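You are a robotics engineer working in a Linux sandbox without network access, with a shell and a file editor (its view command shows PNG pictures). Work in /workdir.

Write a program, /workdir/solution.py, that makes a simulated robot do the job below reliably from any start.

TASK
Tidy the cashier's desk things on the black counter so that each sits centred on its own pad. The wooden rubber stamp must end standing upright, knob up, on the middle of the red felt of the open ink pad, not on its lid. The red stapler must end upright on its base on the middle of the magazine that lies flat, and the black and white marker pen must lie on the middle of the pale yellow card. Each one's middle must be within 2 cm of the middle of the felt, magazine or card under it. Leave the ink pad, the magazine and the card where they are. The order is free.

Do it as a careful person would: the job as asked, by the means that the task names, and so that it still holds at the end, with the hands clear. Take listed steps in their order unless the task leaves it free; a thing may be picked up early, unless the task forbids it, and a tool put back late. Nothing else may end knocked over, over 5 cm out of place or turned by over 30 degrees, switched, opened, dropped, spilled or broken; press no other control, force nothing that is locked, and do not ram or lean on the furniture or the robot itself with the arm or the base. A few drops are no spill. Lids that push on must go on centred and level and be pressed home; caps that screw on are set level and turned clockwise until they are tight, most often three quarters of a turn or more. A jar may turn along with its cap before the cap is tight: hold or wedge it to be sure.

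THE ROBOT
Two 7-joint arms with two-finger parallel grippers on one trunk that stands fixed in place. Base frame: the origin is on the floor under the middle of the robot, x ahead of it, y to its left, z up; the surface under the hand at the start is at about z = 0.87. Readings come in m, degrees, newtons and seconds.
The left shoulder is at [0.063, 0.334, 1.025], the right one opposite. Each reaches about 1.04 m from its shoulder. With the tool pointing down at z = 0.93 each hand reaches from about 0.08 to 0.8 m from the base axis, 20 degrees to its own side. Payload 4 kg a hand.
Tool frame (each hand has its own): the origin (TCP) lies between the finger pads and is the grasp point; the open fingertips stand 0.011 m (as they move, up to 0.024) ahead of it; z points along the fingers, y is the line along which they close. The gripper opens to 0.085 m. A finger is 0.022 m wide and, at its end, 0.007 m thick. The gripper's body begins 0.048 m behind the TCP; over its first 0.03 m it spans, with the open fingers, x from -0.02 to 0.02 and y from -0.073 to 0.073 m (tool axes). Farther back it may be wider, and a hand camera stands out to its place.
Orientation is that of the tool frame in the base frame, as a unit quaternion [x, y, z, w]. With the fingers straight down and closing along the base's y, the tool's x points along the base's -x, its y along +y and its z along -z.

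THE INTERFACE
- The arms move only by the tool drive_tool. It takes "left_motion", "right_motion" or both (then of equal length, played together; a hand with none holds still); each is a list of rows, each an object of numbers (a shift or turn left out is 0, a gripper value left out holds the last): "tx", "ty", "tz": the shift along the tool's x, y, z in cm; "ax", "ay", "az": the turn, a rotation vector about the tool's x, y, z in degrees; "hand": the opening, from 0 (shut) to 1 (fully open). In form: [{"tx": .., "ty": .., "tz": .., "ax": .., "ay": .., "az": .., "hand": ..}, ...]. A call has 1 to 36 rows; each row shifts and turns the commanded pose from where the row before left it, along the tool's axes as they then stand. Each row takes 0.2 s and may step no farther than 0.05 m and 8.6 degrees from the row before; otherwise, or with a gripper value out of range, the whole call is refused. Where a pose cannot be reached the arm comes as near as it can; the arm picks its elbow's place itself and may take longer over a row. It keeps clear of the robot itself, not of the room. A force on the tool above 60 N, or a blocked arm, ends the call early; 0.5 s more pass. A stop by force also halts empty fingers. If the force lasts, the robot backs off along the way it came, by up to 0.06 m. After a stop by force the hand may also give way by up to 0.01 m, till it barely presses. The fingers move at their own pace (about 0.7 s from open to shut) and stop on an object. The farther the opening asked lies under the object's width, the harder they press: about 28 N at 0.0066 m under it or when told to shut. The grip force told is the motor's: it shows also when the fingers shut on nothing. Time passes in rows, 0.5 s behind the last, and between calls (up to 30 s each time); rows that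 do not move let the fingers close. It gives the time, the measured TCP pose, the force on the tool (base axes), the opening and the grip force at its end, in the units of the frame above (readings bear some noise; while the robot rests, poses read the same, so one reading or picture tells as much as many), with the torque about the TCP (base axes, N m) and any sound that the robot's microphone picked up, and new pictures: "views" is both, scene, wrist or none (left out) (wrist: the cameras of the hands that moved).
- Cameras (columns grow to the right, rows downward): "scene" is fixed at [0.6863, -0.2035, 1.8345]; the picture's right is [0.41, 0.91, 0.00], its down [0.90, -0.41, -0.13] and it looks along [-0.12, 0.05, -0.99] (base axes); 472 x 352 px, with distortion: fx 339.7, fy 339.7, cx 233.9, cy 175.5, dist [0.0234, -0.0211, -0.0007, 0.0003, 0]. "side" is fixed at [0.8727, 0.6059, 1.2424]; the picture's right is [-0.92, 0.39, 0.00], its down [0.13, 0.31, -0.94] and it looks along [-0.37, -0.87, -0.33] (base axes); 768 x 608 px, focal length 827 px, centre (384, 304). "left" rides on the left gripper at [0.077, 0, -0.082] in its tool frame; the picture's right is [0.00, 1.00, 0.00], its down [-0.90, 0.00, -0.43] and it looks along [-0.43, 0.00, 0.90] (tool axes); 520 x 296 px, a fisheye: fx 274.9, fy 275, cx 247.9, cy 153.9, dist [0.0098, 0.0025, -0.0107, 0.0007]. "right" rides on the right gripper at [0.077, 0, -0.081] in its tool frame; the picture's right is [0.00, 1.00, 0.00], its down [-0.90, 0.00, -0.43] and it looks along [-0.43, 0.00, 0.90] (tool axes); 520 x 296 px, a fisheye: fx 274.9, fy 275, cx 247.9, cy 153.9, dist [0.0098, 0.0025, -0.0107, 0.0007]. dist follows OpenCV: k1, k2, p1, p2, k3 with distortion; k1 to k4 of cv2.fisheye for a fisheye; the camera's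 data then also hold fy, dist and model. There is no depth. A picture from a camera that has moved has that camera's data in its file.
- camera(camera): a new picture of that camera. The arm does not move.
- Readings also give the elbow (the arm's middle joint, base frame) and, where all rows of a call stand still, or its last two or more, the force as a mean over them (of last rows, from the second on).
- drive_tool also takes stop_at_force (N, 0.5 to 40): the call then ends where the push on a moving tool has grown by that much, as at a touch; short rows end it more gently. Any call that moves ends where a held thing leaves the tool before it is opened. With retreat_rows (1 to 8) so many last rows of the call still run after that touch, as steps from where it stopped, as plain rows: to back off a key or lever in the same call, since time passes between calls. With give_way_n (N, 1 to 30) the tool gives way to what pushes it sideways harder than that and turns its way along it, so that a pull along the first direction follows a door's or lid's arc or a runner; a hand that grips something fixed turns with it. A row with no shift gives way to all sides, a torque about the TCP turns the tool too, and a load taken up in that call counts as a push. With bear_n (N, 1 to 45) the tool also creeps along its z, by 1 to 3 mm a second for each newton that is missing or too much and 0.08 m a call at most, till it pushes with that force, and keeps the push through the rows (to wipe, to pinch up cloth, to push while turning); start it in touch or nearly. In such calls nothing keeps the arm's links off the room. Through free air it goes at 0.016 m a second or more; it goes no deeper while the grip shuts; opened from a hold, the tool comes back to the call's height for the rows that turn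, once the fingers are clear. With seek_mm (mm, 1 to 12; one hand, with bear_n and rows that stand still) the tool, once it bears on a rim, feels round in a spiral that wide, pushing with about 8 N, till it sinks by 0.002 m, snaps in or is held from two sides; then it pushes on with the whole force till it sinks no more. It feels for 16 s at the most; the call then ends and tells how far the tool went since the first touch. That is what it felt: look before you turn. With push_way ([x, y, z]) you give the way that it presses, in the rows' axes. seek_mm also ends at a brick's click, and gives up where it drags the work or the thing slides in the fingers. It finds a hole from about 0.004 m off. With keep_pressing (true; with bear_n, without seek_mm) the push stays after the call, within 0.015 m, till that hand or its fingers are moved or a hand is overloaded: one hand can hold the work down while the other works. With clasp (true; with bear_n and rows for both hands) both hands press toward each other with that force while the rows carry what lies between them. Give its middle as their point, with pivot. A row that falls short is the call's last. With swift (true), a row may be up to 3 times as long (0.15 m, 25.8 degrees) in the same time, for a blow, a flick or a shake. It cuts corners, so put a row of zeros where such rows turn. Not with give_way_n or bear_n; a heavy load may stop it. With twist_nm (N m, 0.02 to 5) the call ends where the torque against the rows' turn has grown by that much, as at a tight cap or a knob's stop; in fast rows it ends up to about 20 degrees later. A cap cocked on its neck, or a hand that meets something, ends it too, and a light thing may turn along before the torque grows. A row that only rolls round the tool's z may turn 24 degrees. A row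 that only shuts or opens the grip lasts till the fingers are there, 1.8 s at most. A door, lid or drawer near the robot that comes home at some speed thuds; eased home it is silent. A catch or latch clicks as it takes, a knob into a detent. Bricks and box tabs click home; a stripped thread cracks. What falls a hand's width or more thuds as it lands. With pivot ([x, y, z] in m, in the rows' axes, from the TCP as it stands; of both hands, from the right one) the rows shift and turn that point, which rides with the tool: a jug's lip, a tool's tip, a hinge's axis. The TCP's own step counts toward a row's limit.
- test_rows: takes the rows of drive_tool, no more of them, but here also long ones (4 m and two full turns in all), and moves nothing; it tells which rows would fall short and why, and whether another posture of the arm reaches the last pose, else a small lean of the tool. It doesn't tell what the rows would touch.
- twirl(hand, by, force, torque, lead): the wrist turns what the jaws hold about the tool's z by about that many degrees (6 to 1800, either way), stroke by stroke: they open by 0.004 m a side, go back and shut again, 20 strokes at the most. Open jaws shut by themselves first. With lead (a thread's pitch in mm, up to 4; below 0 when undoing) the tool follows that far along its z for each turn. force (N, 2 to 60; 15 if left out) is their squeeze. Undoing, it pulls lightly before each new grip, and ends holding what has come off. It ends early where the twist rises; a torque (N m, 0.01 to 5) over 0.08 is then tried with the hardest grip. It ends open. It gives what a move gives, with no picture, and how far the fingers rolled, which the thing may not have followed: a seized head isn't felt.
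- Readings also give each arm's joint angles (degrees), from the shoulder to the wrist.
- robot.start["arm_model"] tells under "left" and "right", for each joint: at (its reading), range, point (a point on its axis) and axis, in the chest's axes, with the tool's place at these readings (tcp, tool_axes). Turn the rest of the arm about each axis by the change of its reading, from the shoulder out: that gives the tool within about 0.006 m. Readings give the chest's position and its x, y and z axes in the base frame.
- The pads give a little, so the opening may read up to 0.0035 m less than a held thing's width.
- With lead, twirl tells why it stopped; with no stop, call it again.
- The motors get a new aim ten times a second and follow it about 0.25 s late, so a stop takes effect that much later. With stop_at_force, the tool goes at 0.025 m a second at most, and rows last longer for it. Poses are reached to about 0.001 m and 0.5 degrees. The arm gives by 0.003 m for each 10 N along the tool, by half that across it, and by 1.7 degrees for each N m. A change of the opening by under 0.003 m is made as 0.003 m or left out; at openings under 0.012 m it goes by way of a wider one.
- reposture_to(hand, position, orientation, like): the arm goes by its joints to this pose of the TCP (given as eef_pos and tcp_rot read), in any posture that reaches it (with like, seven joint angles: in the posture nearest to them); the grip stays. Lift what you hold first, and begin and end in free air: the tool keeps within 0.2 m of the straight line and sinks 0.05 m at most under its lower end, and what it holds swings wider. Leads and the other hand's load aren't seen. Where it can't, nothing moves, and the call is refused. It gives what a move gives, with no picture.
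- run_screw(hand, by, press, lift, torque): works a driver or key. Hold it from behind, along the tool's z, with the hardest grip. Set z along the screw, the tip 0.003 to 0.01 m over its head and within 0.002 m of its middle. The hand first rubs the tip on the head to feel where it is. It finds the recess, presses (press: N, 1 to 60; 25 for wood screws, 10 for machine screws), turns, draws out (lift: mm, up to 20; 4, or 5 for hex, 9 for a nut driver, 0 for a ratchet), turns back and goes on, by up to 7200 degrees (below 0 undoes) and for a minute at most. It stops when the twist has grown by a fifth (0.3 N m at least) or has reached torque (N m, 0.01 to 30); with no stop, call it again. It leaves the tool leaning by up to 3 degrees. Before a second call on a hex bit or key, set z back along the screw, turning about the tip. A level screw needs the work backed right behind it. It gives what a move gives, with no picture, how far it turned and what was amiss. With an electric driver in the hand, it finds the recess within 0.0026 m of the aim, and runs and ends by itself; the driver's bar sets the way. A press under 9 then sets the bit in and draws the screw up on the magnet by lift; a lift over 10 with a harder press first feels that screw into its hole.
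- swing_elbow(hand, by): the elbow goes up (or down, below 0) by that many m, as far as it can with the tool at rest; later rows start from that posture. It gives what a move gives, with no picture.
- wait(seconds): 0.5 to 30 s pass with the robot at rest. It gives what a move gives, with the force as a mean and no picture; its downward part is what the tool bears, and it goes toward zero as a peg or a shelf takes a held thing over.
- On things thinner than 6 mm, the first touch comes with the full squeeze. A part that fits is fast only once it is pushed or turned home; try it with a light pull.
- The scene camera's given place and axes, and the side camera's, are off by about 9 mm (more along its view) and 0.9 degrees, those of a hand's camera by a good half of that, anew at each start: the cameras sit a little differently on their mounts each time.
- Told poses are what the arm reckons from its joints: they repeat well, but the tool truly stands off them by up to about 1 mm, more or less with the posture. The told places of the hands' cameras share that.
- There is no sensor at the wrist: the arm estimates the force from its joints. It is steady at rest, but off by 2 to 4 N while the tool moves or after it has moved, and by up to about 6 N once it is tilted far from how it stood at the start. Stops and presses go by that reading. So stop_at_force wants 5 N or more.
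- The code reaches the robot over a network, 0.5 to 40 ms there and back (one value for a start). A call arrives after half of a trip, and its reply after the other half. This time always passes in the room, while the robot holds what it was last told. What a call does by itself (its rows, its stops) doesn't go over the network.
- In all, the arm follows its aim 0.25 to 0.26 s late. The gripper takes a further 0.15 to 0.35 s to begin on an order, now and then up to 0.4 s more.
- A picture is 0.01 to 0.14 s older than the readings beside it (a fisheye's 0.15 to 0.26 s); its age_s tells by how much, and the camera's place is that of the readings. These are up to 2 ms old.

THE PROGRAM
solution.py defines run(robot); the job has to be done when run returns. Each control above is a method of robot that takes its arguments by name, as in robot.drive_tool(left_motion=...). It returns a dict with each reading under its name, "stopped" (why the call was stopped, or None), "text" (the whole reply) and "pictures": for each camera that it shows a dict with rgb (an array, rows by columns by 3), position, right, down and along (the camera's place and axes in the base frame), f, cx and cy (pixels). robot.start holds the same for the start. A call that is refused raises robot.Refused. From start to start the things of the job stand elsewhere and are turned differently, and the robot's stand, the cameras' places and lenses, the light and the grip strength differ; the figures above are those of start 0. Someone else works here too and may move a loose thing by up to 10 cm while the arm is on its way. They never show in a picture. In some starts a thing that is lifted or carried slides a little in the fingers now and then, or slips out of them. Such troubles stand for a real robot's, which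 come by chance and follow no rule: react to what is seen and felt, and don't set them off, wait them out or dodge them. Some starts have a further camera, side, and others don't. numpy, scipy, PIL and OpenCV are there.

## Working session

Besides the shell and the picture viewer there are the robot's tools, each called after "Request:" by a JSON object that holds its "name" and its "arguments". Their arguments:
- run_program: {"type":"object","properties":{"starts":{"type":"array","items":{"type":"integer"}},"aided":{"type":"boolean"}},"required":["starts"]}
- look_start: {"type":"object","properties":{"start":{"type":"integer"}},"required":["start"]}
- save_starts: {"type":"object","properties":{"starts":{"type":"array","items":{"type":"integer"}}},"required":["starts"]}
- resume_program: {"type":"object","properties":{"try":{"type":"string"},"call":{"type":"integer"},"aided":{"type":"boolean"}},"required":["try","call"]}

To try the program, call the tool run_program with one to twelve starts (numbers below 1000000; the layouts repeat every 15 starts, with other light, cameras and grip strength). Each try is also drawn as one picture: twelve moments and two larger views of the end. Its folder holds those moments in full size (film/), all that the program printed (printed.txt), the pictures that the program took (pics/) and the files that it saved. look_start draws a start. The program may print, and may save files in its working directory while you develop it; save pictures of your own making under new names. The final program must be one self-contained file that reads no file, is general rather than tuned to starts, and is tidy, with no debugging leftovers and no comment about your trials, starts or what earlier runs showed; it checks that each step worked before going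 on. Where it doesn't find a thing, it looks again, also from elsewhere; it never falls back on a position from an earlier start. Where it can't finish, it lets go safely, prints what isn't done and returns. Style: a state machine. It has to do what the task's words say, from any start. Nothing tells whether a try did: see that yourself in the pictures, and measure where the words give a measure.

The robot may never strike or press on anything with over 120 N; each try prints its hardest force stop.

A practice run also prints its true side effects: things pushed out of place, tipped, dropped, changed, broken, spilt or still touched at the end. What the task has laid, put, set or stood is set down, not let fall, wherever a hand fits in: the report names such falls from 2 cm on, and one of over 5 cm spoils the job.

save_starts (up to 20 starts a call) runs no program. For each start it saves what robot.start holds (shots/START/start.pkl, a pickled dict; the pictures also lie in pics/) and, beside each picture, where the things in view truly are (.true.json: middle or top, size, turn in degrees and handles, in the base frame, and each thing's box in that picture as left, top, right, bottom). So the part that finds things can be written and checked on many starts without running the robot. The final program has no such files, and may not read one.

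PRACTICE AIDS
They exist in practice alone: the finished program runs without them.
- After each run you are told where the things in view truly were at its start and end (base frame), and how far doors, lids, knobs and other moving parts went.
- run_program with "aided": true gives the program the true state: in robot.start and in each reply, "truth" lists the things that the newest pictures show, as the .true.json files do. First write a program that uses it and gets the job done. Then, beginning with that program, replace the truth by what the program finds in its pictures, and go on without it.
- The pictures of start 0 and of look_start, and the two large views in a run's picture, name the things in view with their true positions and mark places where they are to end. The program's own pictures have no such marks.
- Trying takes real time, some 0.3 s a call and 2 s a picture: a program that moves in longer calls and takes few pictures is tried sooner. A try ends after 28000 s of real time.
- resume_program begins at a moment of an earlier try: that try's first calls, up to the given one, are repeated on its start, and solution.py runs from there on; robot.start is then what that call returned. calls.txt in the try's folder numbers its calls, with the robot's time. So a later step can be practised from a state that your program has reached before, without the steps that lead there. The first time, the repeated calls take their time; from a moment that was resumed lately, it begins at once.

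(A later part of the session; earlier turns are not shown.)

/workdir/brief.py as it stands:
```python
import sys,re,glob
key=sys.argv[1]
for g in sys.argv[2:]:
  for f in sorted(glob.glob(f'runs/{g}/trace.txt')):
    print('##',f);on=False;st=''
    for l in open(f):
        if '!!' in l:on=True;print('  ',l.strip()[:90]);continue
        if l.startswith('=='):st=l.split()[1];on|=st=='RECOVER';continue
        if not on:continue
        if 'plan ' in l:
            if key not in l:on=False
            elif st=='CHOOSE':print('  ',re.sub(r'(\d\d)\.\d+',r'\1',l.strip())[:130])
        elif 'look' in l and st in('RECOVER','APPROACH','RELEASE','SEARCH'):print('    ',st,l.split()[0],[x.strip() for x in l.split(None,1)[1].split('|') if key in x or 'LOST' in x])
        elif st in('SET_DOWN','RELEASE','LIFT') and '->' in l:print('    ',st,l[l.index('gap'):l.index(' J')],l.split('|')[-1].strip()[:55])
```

Request:
{"name": "run_program", "arguments": {"starts": [130,132,133,134,135,136], "aided": true}}

```text
start 130: the program ran to its end; ended at 588 s after 282 calls; force stops 0; side effects: none; picture: runs/015_start130/film.png
truly, at the start (base frame, m): rubber stamp middle [0.849, -0.296, 0.909], turned 90.0 degrees; ink pad top [0.716, -0.32, 0.884], turned 90.0 degrees; stapler middle [0.373, -0.17, 0.886], turned 90.0 degrees; ruttlemay magazine middle [0.73, 0.13, 0.873], turned 90.0 degrees; marker pen middle [0.742, -0.178, 0.879], turned 90.0 degrees; rain check card middle [0.4, 0.013, 0.87], turned 175.0 degrees; stapler arm middle [0.373, -0.169, 0.911], turned to -0.0 degrees (shut 0.0, open 9.0); lid middle [0.445, -0.615, 1.123], turned -170.0 degrees; ink pad middle [0.68, -0.32, 0.878], turned 90.0 degrees; pineapple middle [0.57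, -0.55, 1.005], turned 90.0 degrees; buttermilk bottle middle [0.445, -0.615, 0.999], turned -170.0 degrees
truly, at the end (base frame, m): rubber stamp middle [0.717, -0.32, 0.923], turned 89.0 degrees; ink pad top [0.716, -0.32, 0.884], turned 90.0 degrees; stapler middle [0.725, 0.131, 0.893], turned 148.0 degrees; ruttlemay magazine middle [0.725, 0.13, 0.873], turned 88.0 degrees; marker pen middle [0.401, 0.015, 0.879], turned 176.0 degrees; rain check card middle [0.4, 0.013, 0.87], turned 175.0 degrees; lid middle [0.445, -0.615, 1.123], turned -170.0 degrees; stapler arm middle [0.724, 0.132, 0.918], turned to -0.0 degrees (shut 0.0, open 9.0); buttermilk bottle middle [0.445, -0.615, 0.999], turned -170.0 degrees; pineapple middle [0.57, -0.55, 1.005], turned 90.0 degrees
truly, parts that move: stapler arm turns from 0 (shut) to 9 (open) degrees: -0 at the start, -0 to 9 on the way, -0 at the end
GRIP: the stapler is no longer where it was
CARRY: practice: toppled
GRIP: the stapler is no longer where it was
GRIP: the stapler is no longer where it was
CARRY: stopped in row 3 (right hand): the arm was blocked; the commanded pose is now the measured one
done: the stamp is 0 mm from the middle of the ink pad
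done: the stapler is 1 mm from the middle of the magazine
done: the marker is 7 mm from the middle of the card

start 132: the program ran to its end; ended at 1123 s after 574 calls; force stops 0; side effects: stapler tipped; picture: runs/015_start132/film.png
truly, at the start (base frame, m): rubber stamp middle [0.79, -0.139, 0.909], turned 90.0 degrees; ink pad top [0.716, -0.37, 0.884], turned 90.0 degrees; stapler middle [0.534, -0.435, 0.886], turned 90.0 degrees; ruttlemay magazine middle [0.73, 0.08, 0.873], turned 90.0 degrees; marker pen middle [0.631, -0.134, 0.879], turned 90.0 degrees; rain check card middle [0.398, -0.238, 0.87], turned 98.0 degrees; stapler arm middle [0.534, -0.434, 0.911], turned to -0.0 degrees (shut 0.0, open 9.0); lid middle [0.445, -0.665, 1.123], turned -170.0 degrees; pineapple middle [0.57, -0.6, 1.005], turned 90.0 degrees; buttermilk bottle middle [0.445, -0.665, 0.999], turned -170.0 degrees; ink pad middle [0.68, -0.37, 0.878], turned 90.0 degrees
truly, at the end (base frame, m): rubber stamp middle [0.716, -0.37, 0.923], turned 91.0 degrees; ink pad top [0.716, -0.37, 0.884], turned 90.0 degrees; stapler middle [0.529, -0.116, 0.889], turned -15.0 degrees; ruttlemay magazine middle [0.732, 0.083, 0.873], turned 89.0 degrees; marker pen middle [0.401, -0.241, 0.879], turned 98.0 degrees; rain check card middle [0.398, -0.238, 0.87], turned 98.0 degrees; lid middle [0.445, -0.665, 1.123], turned -170.0 degrees; stapler arm middle [0.524, -0.14, 0.888], turned to -0.0 degrees (shut 0.0, open 9.0); buttermilk bottle middle [0.445, -0.665, 0.999], turned -170.0 degrees; pineapple middle [0.57, -0.6, 1.005], turned 90.0 degrees
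truly, parts that move: stapler arm turns from 0 (shut) to 9 (open) degrees: -0 at the start, -0 to -0 on the way, -0 at the end
CARRY: practice: toppled
GRIP: the stapler is no longer where it was
GRIP: the stapler is no longer where it was
GRIP: the stapler is no longer where it was
GRIP: the stapler is no longer where it was
done: the stamp is 2 mm from the middle of the ink pad
NOT done: the stapler is not seen resting properly on the middle of the magazine
done: the marker is 6 mm from the middle of the card

start 133: the program ran to its end; ended at 241 s after 106 calls; force stops 0; side effects: none; picture: runs/015_start133/film.png
truly, at the start (base frame, m): rubber stamp middle [0.695, -0.125, 0.909], turned 90.0 degrees; ink pad top [0.716, -0.32, 0.884], turned 90.0 degrees; stapler middle [0.633, -0.143, 0.886], turned 90.0 degrees; ruttlemay magazine middle [0.73, 0.13, 0.873], turned 90.0 degrees; marker pen middle [0.529, -0.065, 0.879], turned 90.0 degrees; rain check card middle [0.392, -0.291, 0.87], turned 133.0 degrees; stapler arm middle [0.633, -0.141, 0.911], turned to -0.0 degrees (shut 0.0, open 9.0); lid middle [0.445, -0.615, 1.123], turned -170.0 degrees; pineapple middle [0.57, -0.55, 1.005], turned 90.0 degrees; buttermilk bottle middle [0.445, -0.615, 0.999], turned -170.0 degrees; ink pad middle [0.68, -0.32, 0.878], turned 90.0 degrees
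truly, at the end (base frame, m): rubber stamp middle [0.716, -0.32, 0.923], turned 88.0 degrees; ink pad top [0.716, -0.32, 0.884], turned 90.0 degrees; stapler middle [0.731, 0.131, 0.893], turned -180.0 degrees; ruttlemay magazine middle [0.73, 0.13, 0.873], turned 90.0 degrees; marker pen middle [0.392, -0.289, 0.879], turned 133.0 degrees; rain check card middle [0.392, -0.291, 0.87], turned 133.0 degrees; ink pad middle [0.68, -0.32, 0.878], turned 90.0 degrees; pineapple middle [0.57, -0.55, 1.005], turned 90.0 degrees; lid middle [0.445, -0.615, 1.123], turned -170.0 degrees; buttermilk bottle middle [0.445, -0.615, 0.999], turned -170.0 degrees
truly, parts that move: stapler arm turns from 0 (shut) to 9 (open) degrees: -0 at the start, -0 to -0 on the way, -0 at the end
CARRY: practice: toppled
done: the stamp is 1 mm from the middle of the ink pad
done: the stapler is 0 mm from the middle of the magazine
done: the marker is 0 mm from the middle of the card

start 134: the program ran to its end; ended at 834 s after 267 calls; force stops 0; side effects: stapler tipped; picture: runs/015_start134/film.png
truly, at the start (base frame, m): rubber stamp middle [0.544, -0.33, 0.909], turned 90.0 degrees; ink pad top [0.716, -0.32, 0.884], turned 90.0 degrees; stapler middle [0.448, -0.304, 0.886], turned 90.0 degrees; ruttlemay magazine middle [0.73, 0.13, 0.873], turned 90.0 degrees; marker pen middle [0.565, -0.162, 0.879], turned 90.0 degrees; rain check card middle [0.393, -0.045, 0.87], turned -116.0 degrees; lid middle [0.445, -0.615, 1.123], turned -170.0 degrees; stapler arm middle [0.448, -0.303, 0.911], turned to -0.0 degrees (shut 0.0, open 9.0); buttermilk bottle middle [0.445, -0.615, 0.999], turned -170.0 degrees; pineapple middle [0.57, -0.55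, 1.005], turned 90.0 degrees; ink pad middle [0.68, -0.32, 0.878], turned 90.0 degrees; gelatin box middle [0.385, -0.75, 0.92], turned 90.0 degrees
truly, at the end (base frame, m): rubber stamp middle [0.717, -0.319, 0.923], turned 92.0 degrees; ink pad top [0.716, -0.32, 0.884], turned 90.0 degrees; stapler middle [0.664, -0.507, 0.889], turned 138.0 degrees; ruttlemay magazine middle [0.73, 0.13, 0.873], turned 90.0 degrees; marker pen middle [0.395, -0.045, 0.879], turned 64.0 degrees; rain check card middle [0.393, -0.045, 0.87], turned -116.0 degrees; ink pad middle [0.68, -0.32, 0.878], turned 90.0 degrees; pineapple middle [0.57, -0.55, 1.005], turned 90.0 degrees; lid middle [0.445, -0.615, 1.123], turned -170.0 degrees; stapler arm middle [0.646, -0.524, 0.888], turned to -0.0 degrees (shut 0.0, open 9.0); buttermilk bottle middle [0.445, -0.615, 0.999], turned -170.0 degrees
truly, parts that move: stapler arm turns from 0 (shut) to 9 (open) degrees: -0 at the start, -0 to 0.5 on the way, -0 at the end
CARRY: the right hand fell short of its aim
LIFT: the right hand fell short of its aim
GRIP: the stapler is no longer where it was
CARRY: the right hand fell short of its aim
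SEARCH: the right hand fell short of its aim
SEARCH: the right hand fell short of its aim
SEARCH: the right hand fell short of its aim
SEARCH: the right hand fell short of its aim
SEARCH: the right hand fell short of its aim
SEARCH: the right hand fell short of its aim
SEARCH: the right hand fell short of its aim
SEARCH: the right hand fell short of its aim
SEARCH: the right hand fell short of its aim
SEARCH: the right hand fell short of its aim
SEARCH: the right hand fell short of its aim
done: the stamp is 0 mm from the middle of the ink pad
NOT done: the stapler is not seen resting properly on the middle of the magazine
done: the marker is 2 mm from the middle of the card

start 135: the program ran to its end; ended at 494 s after 232 calls; force stops 0; side effects: none; picture: runs/015_start135/film.png
truly, at the start (base frame, m): rubber stamp middle [0.807, -0.356, 0.909], turned 90.0 degrees; ink pad top [0.716, -0.37, 0.884], turned 90.0 degrees; stapler middle [0.527, -0.255, 0.886], turned 90.0 degrees; ruttlemay magazine middle [0.73, 0.08, 0.873], turned 90.0 degrees; marker pen middle [0.51, -0.024, 0.879], turned 90.0 degrees; rain check card middle [0.672, -0.202, 0.87], turned -151.0 degrees; stapler arm middle [0.527, -0.253, 0.911], turned to -0.0 degrees (shut 0.0, open 9.0); lid middle [0.445, -0.665, 1.123], turned -170.0 degrees; buttermilk bottle middle [0.445, -0.665, 0.999], turned -170.0 degrees; pineapple middle [0.57, -0.6, 1.005], turned 90.0 degrees
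truly, at the end (base frame, m): rubber stamp middle [0.717, -0.371, 0.923], turned 88.0 degrees; ink pad top [0.716, -0.37, 0.884], turned 90.0 degrees; stapler middle [0.731, 0.08, 0.893], turned -1.0 degrees; ruttlemay magazine middle [0.731, 0.081, 0.873], turned 90.0 degrees; marker pen middle [0.674, -0.202, 0.879], turned 28.0 degrees; rain check card middle [0.673, -0.201, 0.87], turned -151.0 degrees; stapler arm middle [0.732, 0.08, 0.918], turned to -0.0 degrees (shut 0.0, open 9.0); lid middle [0.445, -0.665, 1.123], turned -170.0 degrees; buttermilk bottle middle [0.445, -0.665, 0.999], turned -170.0 degrees; pineapple middle [0.57, -0.6, 1.005], turned 90.0 degrees
truly, parts that move: stapler arm turns from 0 (shut) to 9 (open) degrees: -0 at the start, -0 to 9 on the way, -0 at the end
CARRY: practice: toppled
GRIP: the stapler is no longer where it was
GRIP: stopped in row 12 (right hand): the force on the tool changed by as much as was asked; the commanded pose now lies on the row's line, as far along as the tool got
done: the stamp is 5 mm from the middle of the ink pad
done: the stapler is 0 mm from the middle of the magazine
done: the marker is 2 mm from the middle of the card

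start 136: the program ran to its end; ended at 240 s after 106 calls; force stops 0; side effects: none; picture: runs/015_start136/film.png
truly, at the start (base frame, m): rubber stamp middle [0.865, -0.109, 0.909], turned 90.0 degrees; ink pad top [0.766, -0.37, 0.884], turned 90.0 degrees; stapler middle [0.426, -0.495, 0.886], turned 90.0 degrees; ruttlemay magazine middle [0.78, 0.08, 0.873], turned 90.0 degrees; marker pen middle [0.525, 0.031, 0.879], turned 90.0 degrees; rain check card middle [0.458, -0.24, 0.87], turned -30.0 degrees; stapler arm middle [0.426, -0.493, 0.911], turned to -0.0 degrees (shut 0.0, open 9.0); lid middle [0.495, -0.665, 1.123], turned -170.0 degrees; buttermilk bottle middle [0.495, -0.665, 0.999], turned -170.0 degrees
truly, at the end (base frame, m): rubber stamp middle [0.766, -0.37, 0.923], turned 90.0 degrees; ink pad top [0.766, -0.37, 0.884], turned 90.0 degrees; stapler middle [0.78, 0.081, 0.893], turned -150.0 degrees; ruttlemay magazine middle [0.78, 0.08, 0.873], turned 90.0 degrees; marker pen middle [0.459, -0.238, 0.879], turned 151.0 degrees; rain check card middle [0.458, -0.24, 0.87], turned -30.0 degrees; ink pad middle [0.73, -0.37, 0.878], turned 90.0 degrees; lid middle [0.495, -0.665, 1.123], turned -170.0 degrees; pineapple middle [0.62, -0.6, 1.005], turned 90.0 degrees
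truly, parts that move: stapler arm turns from 0 (shut) to 9 (open) degrees: -0 at the start, -0 to -0 on the way, -0 at the end
CARRY: practice: toppled
done: the stamp is 4 mm from the middle of the ink pad
done: the stapler is 1 mm from the middle of the magazine
done: the marker is 4 mm from the middle of the card
```

```bash
cd /workdir && awk '/plan stapler/{on=1} on' runs/015_start134/trace.txt | cut -c1-215 | head -90
```

```text
   plan stapler right pick 0.448 -0.294 0.924 -90.011 -32.000 -0.000 gap 0.062 set 0.720 0.127 0.931 15.249 -32.000 -0.000 cost 2.29 stop False cpu 0.2
== APPROACH t=103.6
   r 11 -> 0.4475 -0.2524 0.9918 -90 -32 -0 gap 0.0456 F 0.4 0.2 1.0 J 45 26 19 94 21 78 -124 | [0.448, -0.304, 0.886] y90.0 t0 foot 0.87 
   look12 stamp e-0,-1,-1 q95 s45 | stapl e-0,-0,-0 q100 s100 | marke e-2,5,0 q92 s75 | card e-1,-1,-0 q100 s44 | magaz e-0,-0,0 q99 s100 | ink p e1,-0,0 q100 s57
   plan stapler right pick 0.448 -0.294 0.924 -90.011 -32.000 -0.000 gap 0.062 set 0.720 0.127 0.931 15.249 -32.000 -0.000 cost 1.80 stop False cpu 0.5
== GRIP t=108.0
   r 4 -> 0.4476 -0.2523 0.9919 -90 -32 -0 gap 0.0624 F 0.5 0.3 1.1 J 45 26 19 94 21 78 -124 | [0.448, -0.304, 0.886] y90.0 t0 foot 0.87 
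   r 8 -> 0.4476 -0.2675 0.9658 -90 -32 -0 gap 0.0624 F 1.5 1.1 0.9 J 43 27 20 97 21 73 -124 | [0.448, -0.304, 0.886] y90.0 t0 foot 0.87 
   look13 stamp e-0,-1,-1 q95 s45 | stapl e-0,-0,-0 q100 s100 | marke e-2,5,0 q92 s75 | card e-1,-1,-0 q100 s48 | magaz e-0,-0,0 q99 s100 | ink p e1,-0,0 q100 s57
   r 12 -> 0.4477 -0.2954 0.9245 -90 -32 0 gap 0.0624 F -0.1 0.7 -0.3 J 41 29 20 104 22 64 -125 | [0.448, -0.304, 0.886] y90.0 t0 foot 0.87 
   look14 stamp e-0,-1,-1 q95 s45 | stapl e-0,-0,-0 q100 s83 | marke e-2,5,0 q92 s75 | card e-1,-1,-0 q100 s71 | magaz e-0,-0,0 q99 s100 | ink p e1,-0,0 q100 s57
   r 4 -> 0.4476 -0.2948 0.9247 -90 -32 1 gap 0.0355 F 2.2 0.5 1.5 J 42 29 20 104 23 63 -125 | [0.448, -0.304, 0.886] y90.0 t1 foot 0.87 
== LIFT t=119.9
   r 5 -> 0.4481 -0.2952 0.9601 -90 -32 1 gap 0.0355 F -0.8 0.0 -0.4 J 42 26 21 101 23 68 -123 | [0.448, -0.304, 0.921] y90.0 t1 foot 0.905 
   look15 stamp e-0,-1,-1 q96 s45 | marke e-2,5,0 q92 s75 | card e-1,-1,-0 q100 s76 | magaz e-0,-0,0 q99 s100 | ink p e1,-0,0 q100 s57
   r 4 -> 0.4473 -0.2943 0.9838 -88 -32 1 gap 0.0355 F 2.1 -0.1 -1.4 J 42 23 20 100 24 71 -121 | [0.448, -0.304, 0.945] y92.0 t1 foot 0.929 
   r 4 -> 0.4432 -0.2907 0.9839 -65 -31 5 gap 0.0355 F 1.3 -0.1 -1.5 J 45 12 17 116 35 55 -113 | [0.45, -0.297, 0.945] y117.0 t5 foot 0.926 
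   r 4 -> 0.4389 -0.2869 0.9835 -43 -30 10 gap 0.0355 F 2.4 0.1 -1.6 J 41 1 16 128 40 36 -94 | [0.449, -0.287, 0.945] y142.0 t9 foot 0.924 
   r 4 -> 0.4346 -0.2839 0.9834 -20 -28 14 gap 0.0355 F 2.1 0.0 -2.7 J 53 -7 43 134 16 21 -40 | [0.444, -0.277, 0.945] y167.0 t13 foot 0.921 
   r 4 -> 0.4302 -0.2801 0.9835 2 -28 18 gap 0.0355 F 1.2 -2.1 -3.7 J 86 -25 78 131 15 26 -8 | [0.435, -0.267, 0.946] y-169.0 t17 foot 0.921 
   r 4 -> 0.4258 -0.2773 0.9832 25 -27 23 gap 0.0355 F 2.8 0.1 -4.3 J 99 -44 85 120 21 45 10 | [0.423, -0.261, 0.947] y-144.0 t21 foot 0.92 
   r 4 -> 0.4215 -0.2737 0.9832 47 -26 27 gap 0.0355 F 1.1 -0.4 -3.0 J 123 -29 129 106 -15 66 69 | [0.411, -0.258, 0.947] y-119.0 t25 foot 0.921 
   r 4 -> 0.4174 -0.2704 0.9838 70 -25 32 gap 0.0355 F 0.1 1.3 -2.5 J 134 -40 128 92 -3 83 73 | [0.399, -0.26, 0.949] y-94.0 t29 foot 0.922 
   r 4 -> 0.4126 -0.2672 0.9834 92 -24 36 gap 0.0355 F 1.1 -0.9 -2.6 J 147 -48 127 80 7 100 79 | [0.389, -0.266, 0.95] y-70.0 t33 foot 0.923 
   r 4 -> 0.4084 -0.2636 0.9831 115 -23 41 gap 0.0355 F -1.4 -0.8 -0.5 J 159 -54 125 73 18 113 88 | [0.385, -0.273, 0.951] y-45.0 t37 foot 0.924 
   r 4 -> 0.4038 -0.2598 0.9839 137 -22 44 gap 0.0355 F 0.0 0.0 -2.3 J 174 -51 136 72 25 117 107 | [0.386, -0.28, 0.954] y-21.0 t41 foot 0.926 
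   r 4 -> 0.4003 -0.2612 0.9818 143 -21 45 gap 0.0355 F 0.4 -1.9 -1.3 J 176 -51 135 75 28 117 109 | [0.385, -0.283, 0.952] y-15.0 t41 foot 0.924 
   r 4 -> 0.3981 -0.2617 0.9800 146 -21 45 gap 0.0355 F -0.2 -1.1 -1.2 J 175 -51 131 76 30 118 108 | [0.384, -0.285, 0.95] y-12.0 t42 foot 0.922 
   r 4 -> 0.3967 -0.2627 0.9792 149 -20 45 gap 0.0355 F -0.7 -1.3 0.5 J 175 -52 129 78 32 117 108 | [0.384, -0.287, 0.949] y-9.0 t42 foot 0.92 
   r 4 -> 0.4208 -0.2942 0.9753 152 -20 46 gap 0.0355 F 2.1 -1.4 -1.7 J 174 -52 132 76 37 118 115 | [0.409, -0.319, 0.946] y-6.0 t43 foot 0.916 
   r 4 -> 0.4452 -0.3243 0.9646 151 -20 46 gap 0.0355 F 0.6 -0.7 0.3 J 173 -53 135 73 40 117 120 | [0.433, -0.349, 0.935] y-7.0 t43 foot 0.906 
   r 4 -> 0.4510 -0.3159 0.9219 151 -20 48 gap 0.0355 F 4.5 -2.8 21.4 J 175 -58 137 73 42 115 118 | [0.438, -0.341, 0.894] y-7.0 t46 foot 0.869 
== RECOVER t=146.9
   r 3 -> 0.4509 -0.3157 0.9219 151 -20 48 gap 0.0355 F 4.3 -2.7 21.5 J 175 -58 137 73 42 115 118 | [0.438, -0.341, 0.894] y-7.0 t46 foot 0.869 
== LIFT t=148.0
   r 4 -> 0.4489 -0.3149 0.9404 151 -20 46 gap 0.0355 F -0.6 0.1 -0.7 J 174 -56 136 73 40 115 119 | [0.436, -0.34, 0.911] y-7.0 t44 foot 0.885 
   r 2 -> 0.4487 -0.3153 0.9514 151 -20 46 gap 0.0355 F 1.2 -0.9 -0.9 J 174 -55 135 73 40 116 119 | [0.436, -0.34, 0.922] y-7.0 t44 foot 0.896 
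   !! Setback('the right hand fell short of its aim')
== RECOVER t=150.2
   r 3 -> 0.4486 -0.3154 0.9513 151 -20 46 gap 0.0355 F 1.1 -1.0 -1.0 J 174 -55 135 73 40 116 119 | [0.436, -0.34, 0.922] y-7.0 t44 foot 0.896 
   r 4 -> 0.4482 -0.3157 0.9433 151 -20 46 gap 0.0355 F -0.5 -1.2 -1.4 J 174 -55 135 73 41 116 119 | [0.436, -0.341, 0.914] y-7.0 t44 foot 0.888 
   r 4 -> 0.4481 -0.3160 0.9338 151 -20 46 gap 0.0355 F 1.3 -0.1 -1.1 J 174 -56 135 74 41 115 118 | [0.435, -0.341, 0.905] y-7.0 t44 foot 0.879 
   r 4 -> 0.4488 -0.3154 0.9256 151 -20 46 gap 0.0355 F 0.2 1.0 -1.9 J 174 -57 136 74 41 114 118 | [0.436, -0.34, 0.896] y-7.0 t44 foot 0.87 
   r 4 -> 0.4486 -0.3156 0.9258 151 -20 46 gap 0.0500 F 1.3 0.1 0.0 J 174 -57 136 74 41 114 118 | [0.436, -0.337, 0.894] y-8.0 t48 foot 0.869 
   r 4 -> 0.4611 -0.3032 0.9426 151 -19 45 gap 0.0500 F 0.7 1.4 0.8 J 176 -57 135 69 41 117 119 | [0.437, -0.331, 0.894] y-8.0 t59 foot 0.869 
   r 3 -> 0.4629 -0.3028 0.9437 151 -20 45 gap 0.0500 F 0.1 0.0 1.4 J 176 -57 135 69 41 117 120 | [0.437, -0.329, 0.893] y-8.0 t63 foot 0.869 
   r 4 -> 0.4458 -0.3004 0.9683 137 -20 41 gap 0.0496 F 1.6 -0.5 2.8 J 169 -54 134 68 31 117 111 | [0.439, -0.317, 0.889] y-8.0 t91 foot 0.869 
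   r 4 -> 0.4473 -0.2972 0.9905 124 -21 37 gap 0.0496 F 0.2 -1.4 -1.0 J 164 -51 135 65 22 116 104 | [0.439, -0.317, 0.889] y-8.0 t91 foot 0.869 
   r 4 -> 0.4689 -0.2896 1.0254 104 -21 31 gap 0.0496 F -0.7 -0.5 2.1 J 157 -47 137 62 10 112 92 | [0.439, -0.317, 0.889] y-8.0 t91 foot 0.869 
   r 4 -> 0.4904 -0.2825 1.0593 83 -22 25 gap 0.0496 F 1.2 -1.6 -0.8 J 150 -39 140 66 -2 103 80 | [0.439, -0.317, 0.889] y-8.0 t91 foot 0.869 
   r 4 -> 0.5113 -0.2744 1.0937 63 -23 19 gap 0.0496 F 2.5 0.4 -0.3 J 145 -29 143 72 -11 92 67 | [0.439, -0.317, 0.889] y-8.0 t91 foot 0.869 
   r 4 -> 0.5330 -0.2669 1.1276 43 -24 13 gap 0.0496 F 1.1 -0.4 -2.5 J 143 -19 144 78 -15 79 51 | [0.439, -0.317, 0.889] y-8.0 t91 foot 0.869 
   r 4 -> 0.5551 -0.2593 1.1621 22 -24 7 gap 0.0496 F -0.5 -0.2 -1.7 J 145 -12 142 80 -8 70 24 | [0.439, -0.317, 0.889] y-8.0 t91 foot 0.869 
   r 4 -> 0.5763 -0.2510 1.1970 2 -25 1 gap 0.0496 F 0.0 -1.5 -1.4 J 155 -13 137 73 14 73 -14 | [0.439, -0.317, 0.889] y-8.0 t91 foot 0.869 
   r 1 -> 0.5783 -0.2502 1.2000 0 -25 -0 gap 0.0496 F 1.5 0.3 -0.8 J 155 -14 135 72 18 74 -19 | [0.439, -0.317, 0.889] y-8.0 t91 foot 0.869 
   r 4 -> 0.5782 -0.2501 1.2000 0 -25 -0 gap 0.0852 F 1.7 0.3 -1.1 J 155 -14 135 72 18 74 -19 | [0.439, -0.317, 0.889] y-8.0 t91 foot 0.869 
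   look16 stamp e-0,-1,-1 q96 s48 | stapl e-3,-3,166 q99 s100 TIP90 true91 | marke e-1,-1,1 q100 s76 | card e-1,-1,-0 q100 s100 | magaz e-0,-0,0 q99 s100 | ink p e1,-0,0 q99 s57
== CHOOSE t=173.5
   plan stapler right pick 0.389 -0.294 0.908 -22.298 20.000 -0.000 gap 0.071 set 0.649 -0.063 0.918 -11.010 6.393 72.070 cost 4.72 stop True cpu 2.5
== APPROACH t=173.5
   r 13 -> 0.4154 -0.3037 0.9824 -22 20 0 gap 0.0852 F 0.0 0.7 -0.2 J 150 -28 142 93 7 82 -32 | [0.439, -0.317, 0.889] y-8.0 t91 foot 0.869 
   look17 stamp e-0,-1,-1 q95 s45 | stapl e-4,0,165 q96 s83 TIP90 true91 | marke e-1,-1,1 q100 s75 | card e-1,-1,-0 q99 s100 | magaz e-0,-0,0 q99 s100 | ink p e1,-0,0 q100 s57
   plan stapler right pick 0.388 -0.291 0.908 -22.743 20.000 -0.000 gap 0.071 set 0.649 -0.063 0.918 -11.010 6.393 72.070 cost 4.25 stop True cpu 2.9
== GRIP t=181.1
   r 4 -> 0.4154 -0.3038 0.9827 -22 20 0 gap 0.0712 F 0.6 0.5 0.2 J 150 -27 142 93 7 82 -32 | [0.439, -0.317, 0.889] y-8.0 t91 foot 0.869 
   r 8 -> 0.4038 -0.2975 0.9546 -23 20 -0 gap 0.0712 F 1.5 0.5 -1.1 J 150 -28 141 98 8 77 -33 | [0.511, -0.338, 0.889] y6.0 t91 foot 0.869 
   look18 stamp e-0,-1,-1 q96 s45 | stapl e1,-2,0 q99 s93 TIP90 true91 | marke e-1,-1,1 q100 s75 | card e-1,-1,-0 q99 s100 | magaz e-0,-0,0 q99 s100 | ink p e1,-0,0 q100 s57
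   !! Setback('the stapler is no longer where it was')
== RECOVER t=188.9
   r 3 -> 0.4039 -0.2976 0.9548 -23 20 -0 gap 0.0712 F 1.4 0.3 -1.3 J 150 -28 141 98 8 77 -33 | [0.511, -0.338, 0.889] y6.0 t91 foot 0.869 
   r 5 -> 0.4231 -0.3059 1.0106 -23 20 -0 gap 0.0712 F -0.3 0.1 0.8 J 149 -27 141 88 7 88 -32 | [0.511, -0.338, 0.889] y6.0 t91 foot 0.869 
   r 11 -> 0.5795 -0.2499 1.2005 -0 -25 -0 gap 0.0712 F 3.4 -0.4 -0.5 J 152 -15 129 71 21 76 -21 | [0.511, -0.338, 0.889] y6.0 t91 foot 0.869 
   r 4 -> 0.5798 -0.2498 1.1998 -0 -25 -0 gap 0.0852 F 2.4 0.8 0.1 J 152 -15 129 71 21 75 -21 | [0.511, -0.338, 0.889] y6.0 t91 foot 0.869 
   look19 stamp e-0,-1,-1 q95 s47 | stapl e1,-2,0 q99 s100 TIP90 true91 | marke e-1,-1,1 q100 s76 | card e-1,-1,-0 q99 s100 | magaz e-0,-0,0 q99 s100 | ink p e1,-0,0 q99 s57
== CHOOSE t=198.0
   plan stapler right pick 0.567 -0.328 0.909 6.381 -10.000 -0.000 gap 0.071 set 0.662 -0.123 0.918 230.535 -3.241 71.268 cost 5.65 stop True cpu 2.3
== APPROACH t=198.0
   r 9 -> 0.5532 -0.3283 0.9867 7 -10 0 gap 0.0852 F 1.0 1.7 -0.5 J 144 -27 132 94 23 59 -10 | [0.511, -0.338, 0.889] y6.0 t91 foot 0.869 
   look20 stamp e-0,-1,-1 q95 s45 | stapl e1,-2,0 q99 s100 TIP90 true91 | marke e-1,5,-0 q96 s77 | card e-1,-1,-0 q99 s100 | magaz e-0,-0,0 q99 s100 | ink p e1,-0,0 q100 s57
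   plan stapler right pick 0.567 -0.328 0.909 6.381 -10.000 -0.000 gap 0.071 set 0.662 -0.123 0.918 230.535 -3.241 71.268 cost 5.16 stop True cpu 2.9
== GRIP t=204.2
   r 4 -> 0.5531 -0.3283 0.9870 7 -10 0 gap 0.0712 F 1.1 1.7 -0.4 J 144 -27 132 94 22 59 -10 | [0.511, -0.338, 0.889] y6.0 t91 foot 0.869 
   r 8 -> 0.5590 -0.3289 0.9582 6 -10 0 gap 0.0712 F 1.7 0.9 0.5 J 146 -29 135 96 24 54 -12 | [0.511, -0.338, 0.889] y6.0 t91 foot 0.869 
   look21 stamp e-0,-1,-1 q96 s45 | stapl e1,-2,0 q98 s92 TIP90 true91 | marke e-1,5,-0 q94 s75 | card e-1,-1,-0 q99 s100 | magaz e-0,-0,0 q99 s100 | ink p e1,-0,0 q100 s57
   r 12 -> 0.5669 -0.3284 0.9084 6 -10 0 gap 0.0712 F -0.1 -1.2 0.0 J 149 -34 138 98 29 49 -16 | [0.511, -0.338, 0.889] y6.0 t91 foot 0.869 
   look22 stamp e-0,-1,-1 q96 s45 | stapl e1,-2,0 q96 s61 TIP90 true91 | marke e-1,5,-0 q93 s75 | card e-1,-1,-0 q100 s100 | magaz e-0,-0,0 q99 s100 | ink p e1,-0,0 q100 s57
   r 4 -> 0.5673 -0.3278 0.9088 6 -10 -0 gap 0.0473 F 1.3 2.2 1.8 J 149 -34 138 98 30 49 -16 | [0.511, -0.34, 0.889] y6.0 t91 foot 0.869 
== LIFT t=218.8
   r 5 -> 0.5668 -0.3282 0.9437 6 -10 -0 gap 0.0473 F 1.4 1.8 -2.9 J 148 -31 136 95 27 54 -14 | [0.511, -0.341, 0.924] y6.0 t91 foot 0.904 
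   look23 stamp e-0,-1,-1 q96 s45 | marke e-1,5,-0 q90 s75 | card e-1,-1,-0 q99 s100 | magaz e-0,-0,0 q99 s100 | ink p e1,-0,0 q100 s57
```

View /workdir/runs/015_start134/film.png

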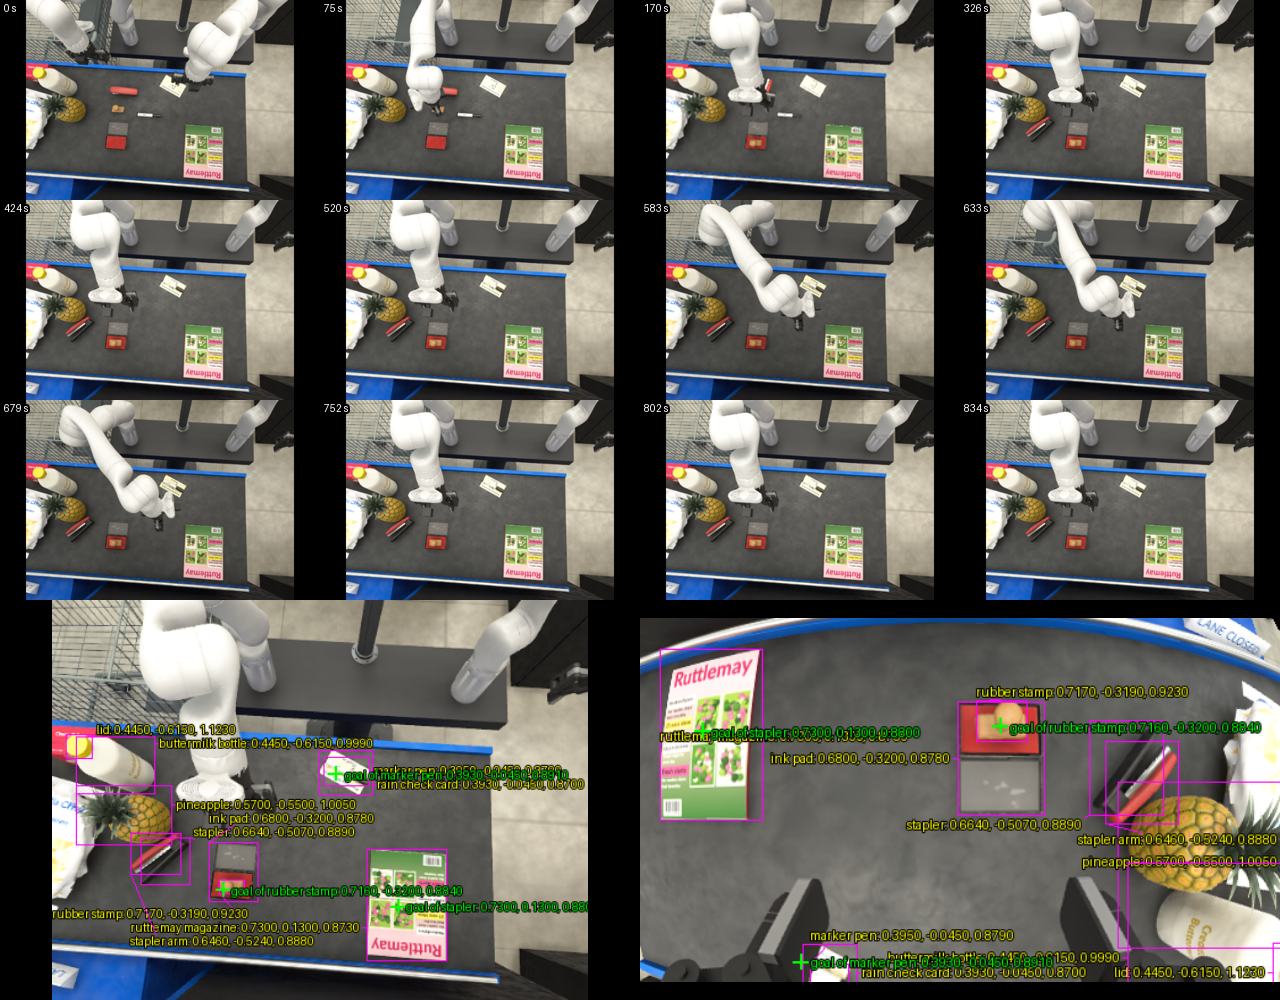

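```bash
cd /workdir && python3 brief.py stapl '015_start132' | cut -c1-170 | head -70; python3 - <<'E'
import glob,re,numpy as np
for g in('012','013','015'):
  for f in sorted(glob.glob(f'runs/{g}*/trace.txt')):
    on=False;J=[]
    for l in open(f):
        on|='SURVEY' in l
        if on and ' J ' in l:J.append([float(x) for x in l.split(' J ')[1].split()[:7]])
    J=np.array(J);print(f[5:17],'J1',J[:,0].min(),J[:,0].max(),'J2',J[:,1].min(),'J3',np.abs(J[:,2]).max(),'J6',J[:,5].min(),J[:,5].max())
E
```

```text
## runs/015_start132/trace.txt
     RECOVER look16 ['stapl e0,-1,1 q99 s100 TIP90 true91']
   plan stapler right pick 0.456 -0.375 0.909 -7.165 0.000 -0.000 gap 0.071 set 0.440 -0.092 0.918 -0.000 0.000 71 cost 3.71 stop Tru
     APPROACH look17 ['stapl e0,-1,1 q99 s87 TIP90 true91']
     LIFT gap 0.0468 F -1.0 -1.0 -1.9 [0.516, -0.389, 0.923] y173.0 t92 foot 0.904
     SET_DOWN gap 0.0468 F -3.7 2.4 -1.5 [0.5, -0.074, 0.931] y-179.0 t21 foot 0.909
     SET_DOWN gap 0.0468 F -3.6 3.9 1.6 [0.5, -0.074, 0.922] y-179.0 t21 foot 0.9
     SET_DOWN gap 0.0468 F -3.6 2.4 0.8 [0.5, -0.074, 0.913] y-179.0 t21 foot 0.891
     SET_DOWN gap 0.0468 F -3.2 0.1 2.6 [0.5, -0.074, 0.904] y-179.0 t21 foot 0.882
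     SET_DOWN gap 0.0468 F -4.0 -0.7 1.7 [0.5, -0.074, 0.903] y-179.0 t21 foot 0.881
     RELEASE gap 0.0605 F -3.6 4.1 5.7 [0.496, -0.038, 0.889] y177.0 t91 foot 0.869
     RELEASE gap 0.0611 F -1.9 2.5 2.4 [0.496, -0.038, 0.889] y177.0 t91 foot 0.869
     RELEASE gap 0.0611 F -1.3 1.7 2.6 [0.496, -0.038, 0.889] y177.0 t91 foot 0.869
     RELEASE look22 ['stapl LOST']
     SEARCH look23 ['stapl e-6,-0,2 q87 s100 TIP90 true91']
   plan stapler right pick 0.430 -0.031 0.909 -1.060 0.000 -0.000 gap 0.071 set 0.440 -0.092 0.918 -0.000 0.000 71 cost 3.69 stop Tru
     APPROACH look24 ['stapl e-3,-1,1 q98 s85 TIP90 true91']
     LIFT gap 0.0456 F -3.7 1.5 -2.1 [0.494, -0.04, 0.907] y177.0 t90 foot 0.868
     SET_DOWN gap 0.0456 F -3.2 1.3 2.4 [0.501, -0.058, 0.926] y-164.0 t20 foot 0.897
     SET_DOWN gap 0.0456 F -4.3 1.2 1.3 [0.502, -0.058, 0.917] y-164.0 t20 foot 0.888
     SET_DOWN gap 0.0456 F -4.2 0.5 2.3 [0.502, -0.057, 0.907] y-164.0 t20 foot 0.879
     SET_DOWN gap 0.0456 F -1.2 0.4 1.1 [0.501, -0.057, 0.898] y-164.0 t20 foot 0.87
     SET_DOWN gap 0.0456 F -1.5 1.5 0.9 [0.501, -0.057, 0.897] y-164.0 t20 foot 0.869
     RELEASE gap 0.0592 F -0.9 3.3 6.1 [0.501, -0.058, 0.895] y-163.0 t18 foot 0.869
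     RELEASE gap 0.0601 F -2.0 1.8 2.6 [0.484, -0.042, 0.889] y-147.0 t91 foot 0.869
     RELEASE gap 0.0601 F -1.5 2.1 4.7 [0.484, -0.042, 0.889] y-147.0 t91 foot 0.869
     RELEASE look29 ['stapl LOST']
     SEARCH look30 ['stapl e-40,47,179 q91 s100 TIP90 true91']
   plan stapler left pick 0.498 0.032 0.909 32 0.000 -0.000 gap 0.071 set 0.558 -0.100 0.918 -30 0.000 -71 cost 3.92 stop True cpu 2.
     APPROACH look31 ['stapl e-1,-2,0 q99 s100 TIP90 true91']
     APPROACH look32 ['stapl e-1,-1,1 q99 s87 TIP90 true91']
     LIFT gap 0.0468 F -2.3 -1.9 -1.4 [0.485, -0.042, 0.922] y-146.0 t91 foot 0.901
     SET_DOWN gap 0.0468 F -0.9 1.6 -0.4 [0.497, -0.072, 0.931] y-148.0 t20 foot 0.909
     SET_DOWN gap 0.0468 F -1.1 1.8 1.1 [0.497, -0.072, 0.922] y-148.0 t20 foot 0.899
     SET_DOWN gap 0.0468 F -0.1 2.1 1.4 [0.497, -0.072, 0.912] y-147.0 t20 foot 0.89
     SET_DOWN gap 0.0468 F -0.7 2.7 1.6 [0.497, -0.073, 0.902] y-147.0 t20 foot 0.88
     SET_DOWN gap 0.0468 F -1.5 3.0 1.1 [0.497, -0.072, 0.902] y-147.0 t20 foot 0.88
     RELEASE gap 0.0605 F -3.2 3.9 5.1 [0.473, -0.046, 0.889] y-145.0 t91 foot 0.869
     RELEASE gap 0.0608 F -3.0 1.7 2.2 [0.473, -0.046, 0.889] y-145.0 t91 foot 0.869
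     RELEASE gap 0.0608 F -2.1 1.8 2.8 [0.473, -0.046, 0.889] y-145.0 t91 foot 0.869
     RELEASE look37 ['stapl LOST']
     SEARCH look38 ['stapl e-4,-3,3 q94 s100 TIP90 true91']
   !! Setback('the stapler is no longer where it was')
     RECOVER look77 ['stapl e-0,3,1 q99 s100 TIP90 true91']
   plan stapler right pick 0.610 -0.040 0.909 65 0.000 -0.000 gap 0.071 set 0.480 -0.092 0.918 -180 0.000 -71 cost 4.30 stop True cpu
     APPROACH look78 ['stapl e-1,2,-0 q97 s100 TIP90 true91']
   !! Setback('the stapler is no longer where it was')
     RECOVER look81 ['stapl e-0,3,0 q99 s100 TIP90 true91']
   plan stapler right pick 0.607 -0.046 0.908 65 -20 -0.000 gap 0.071 set 0.487 -0.091 0.918 -161 -6.393 -72 cost 4.72 stop True cpu 
     APPROACH look82 ['stapl e-0,3,0 q100 s100 TIP90 true91']
     LIFT gap 0.0465 F -3.7 1.5 -1.7 [0.577, -0.093, 0.917] y66.0 t90 foot 0.889
     SET_DOWN gap 0.0465 F -2.6 1.5 -1.7 [0.543, -0.067, 0.929] y-173.0 t19 foot 0.904
     SET_DOWN gap 0.0465 F -0.3 3.8 0.5 [0.542, -0.067, 0.919] y-173.0 t19 foot 0.894
     SET_DOWN gap 0.0465 F -1.5 2.9 2.2 [0.542, -0.067, 0.91] y-173.0 t19 foot 0.885
     SET_DOWN gap 0.0465 F -1.8 1.6 -0.6 [0.542, -0.068, 0.901] y-173.0 t19 foot 0.876
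     SET_DOWN gap 0.0465 F -1.9 1.7 -0.6 [0.542, -0.067, 0.9] y-173.0 t19 foot 0.875
     RELEASE gap 0.0589 F -3.4 5.1 6.4 [0.535, -0.037, 0.889] y-168.0 t91 foot 0.869
     RELEASE gap 0.0608 F -1.5 2.0 1.2 [0.535, -0.037, 0.889] y-168.0 t91 foot 0.869
     RELEASE gap 0.0608 F -1.9 2.1 2.2 [0.535, -0.037, 0.889] y-168.0 t91 foot 0.869
     RELEASE look87 ['stapl LOST']
     SEARCH look88 ['stapl e-3,-1,1 q85 s100 TIP90 true91']
   plan stapler right pick 0.473 -0.045 0.909 13 0.000 -0.000 gap 0.071 set 0.560 -0.022 0.918 240 0.000 71 cost 4.63 stop True cpu 2
     APPROACH look89 ['stapl e-2,-2,0 q99 s86 TIP90 true91']
     LIFT gap 0.0459 F -2.2 2.6 -3.3 [0.535, -0.04, 0.909] y-168.0 t90 foot 0.871
     SET_DOWN gap 0.0459 F -0.8 -1.1 0.5 [0.556, -0.091, 0.927] y74.0 t19 foot 0.898
     SET_DOWN gap 0.0459 F -3.0 -0.2 -0.3 [0.556, -0.091, 0.918] y74.0 t19 foot 0.89
     SET_DOWN gap 0.0459 F -1.6 -2.8 -1.1 [0.557, -0.091, 0.91] y75.0 t19 foot 0.881
     SET_DOWN gap 0.0459 F -1.3 -1.7 0.0 [0.556, -0.091, 0.9] y75.0 t19 foot 0.872
     SET_DOWN gap 0.0459 F -3.2 -2.5 1.5 [0.556, -0.091, 0.898] y75.0 t19 foot 0.87
     RELEASE gap 0.0592 F -2.0 -4.1 3.6 [0.555, -0.09, 0.895] y76.0 t18 foot 0.869
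012_start100 J1 -23.0 40.0 J2 -6.0 J3 48.0 J6 34.0 105.0
012_start101 J1 -19.0 39.0 J2 -6.0 J3 35.0 J6 45.0 104.0
012_start102 J1 -23.0 39.0 J2 -6.0 J3 46.0 J6 48.0 104.0
012_start103 J1 -38.0 36.0 J2 -6.0 J3 56.0 J6 45.0 104.0
012_start104 J1 -14.0 52.0 J2 -6.0 J3 38.0 J6 50.0 104.0
012_start105 J1 -18.0 40.0 J2 -6.0 J3 39.0 J6 51.0 104.0
012_start106 J1 -25.0 40.0 J2 -6.0 J3 35.0 J6 39.0 104.0
012_start107 J1 -18.0 40.0 J2 -6.0 J3 34.0 J6 51.0 104.0
012_start108 J1 -50.0 38.0 J2 -6.0 J3 48.0 J6 9.0 104.0
012_start109 J1 -36.0 40.0 J2 -6.0 J3 61.0 J6 48.0 104.0
012_start110 J1 -20.0 61.0 J2 -6.0 J3 48.0 J6 51.0 105.0
012_start111 J1 -23.0 36.0 J2 -6.0 J3 45.0 J6 59.0 104.0
013_start120 J1 -29.0 38.0 J2 -6.0 J3 47.0 J6 34.0 104.0
013_start121 J1 -32.0 42.0 J2 -6.0 J3 38.0 J6 34.0 109.0
013_start122 J1 -46.0 47.0 J2 -6.0 J3 43.0 J6 20.0 104.0
013_start123 J1 -31.0 53.0 J2 -6.0 J3 68.0 J6 30.0 104.0
013_start124 J1 -30.0 46.0 J2 -6.0 J3 90.0 J6 52.0 104.0
013_start125 J1 -33.0 40.0 J2 -6.0 J3 54.0 J6 28.0 104.0
013_start126 J1 -34.0 78.0 J2 -6.0 J3 37.0 J6 26.0 104.0
013_start127 J1 -25.0 47.0 J2 -6.0 J3 53.0 J6 34.0 104.0
015_start130 J1 -42.0 44.0 J2 -7.0 J3 55.0 J6 34.0 117.0
015_start132 J1 -48.0 80.0 J2 -8.0 J3 63.0 J6 27.0 118.0
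015_start133 J1 -36.0 64.0 J2 -6.0 J3 50.0 J6 42.0 104.0
015_start134 J1 -36.0 176.0 J2 -71.0 J3 154.0 J6 21.0 118.0
015_start135 J1 -56.0 65.0 J2 -7.0 J3 54.0 J6 33.0 112.0
015_start136 J1 -24.0 46.0 J2 -6.0 J3 35.0 J6 29.0 104.0
```

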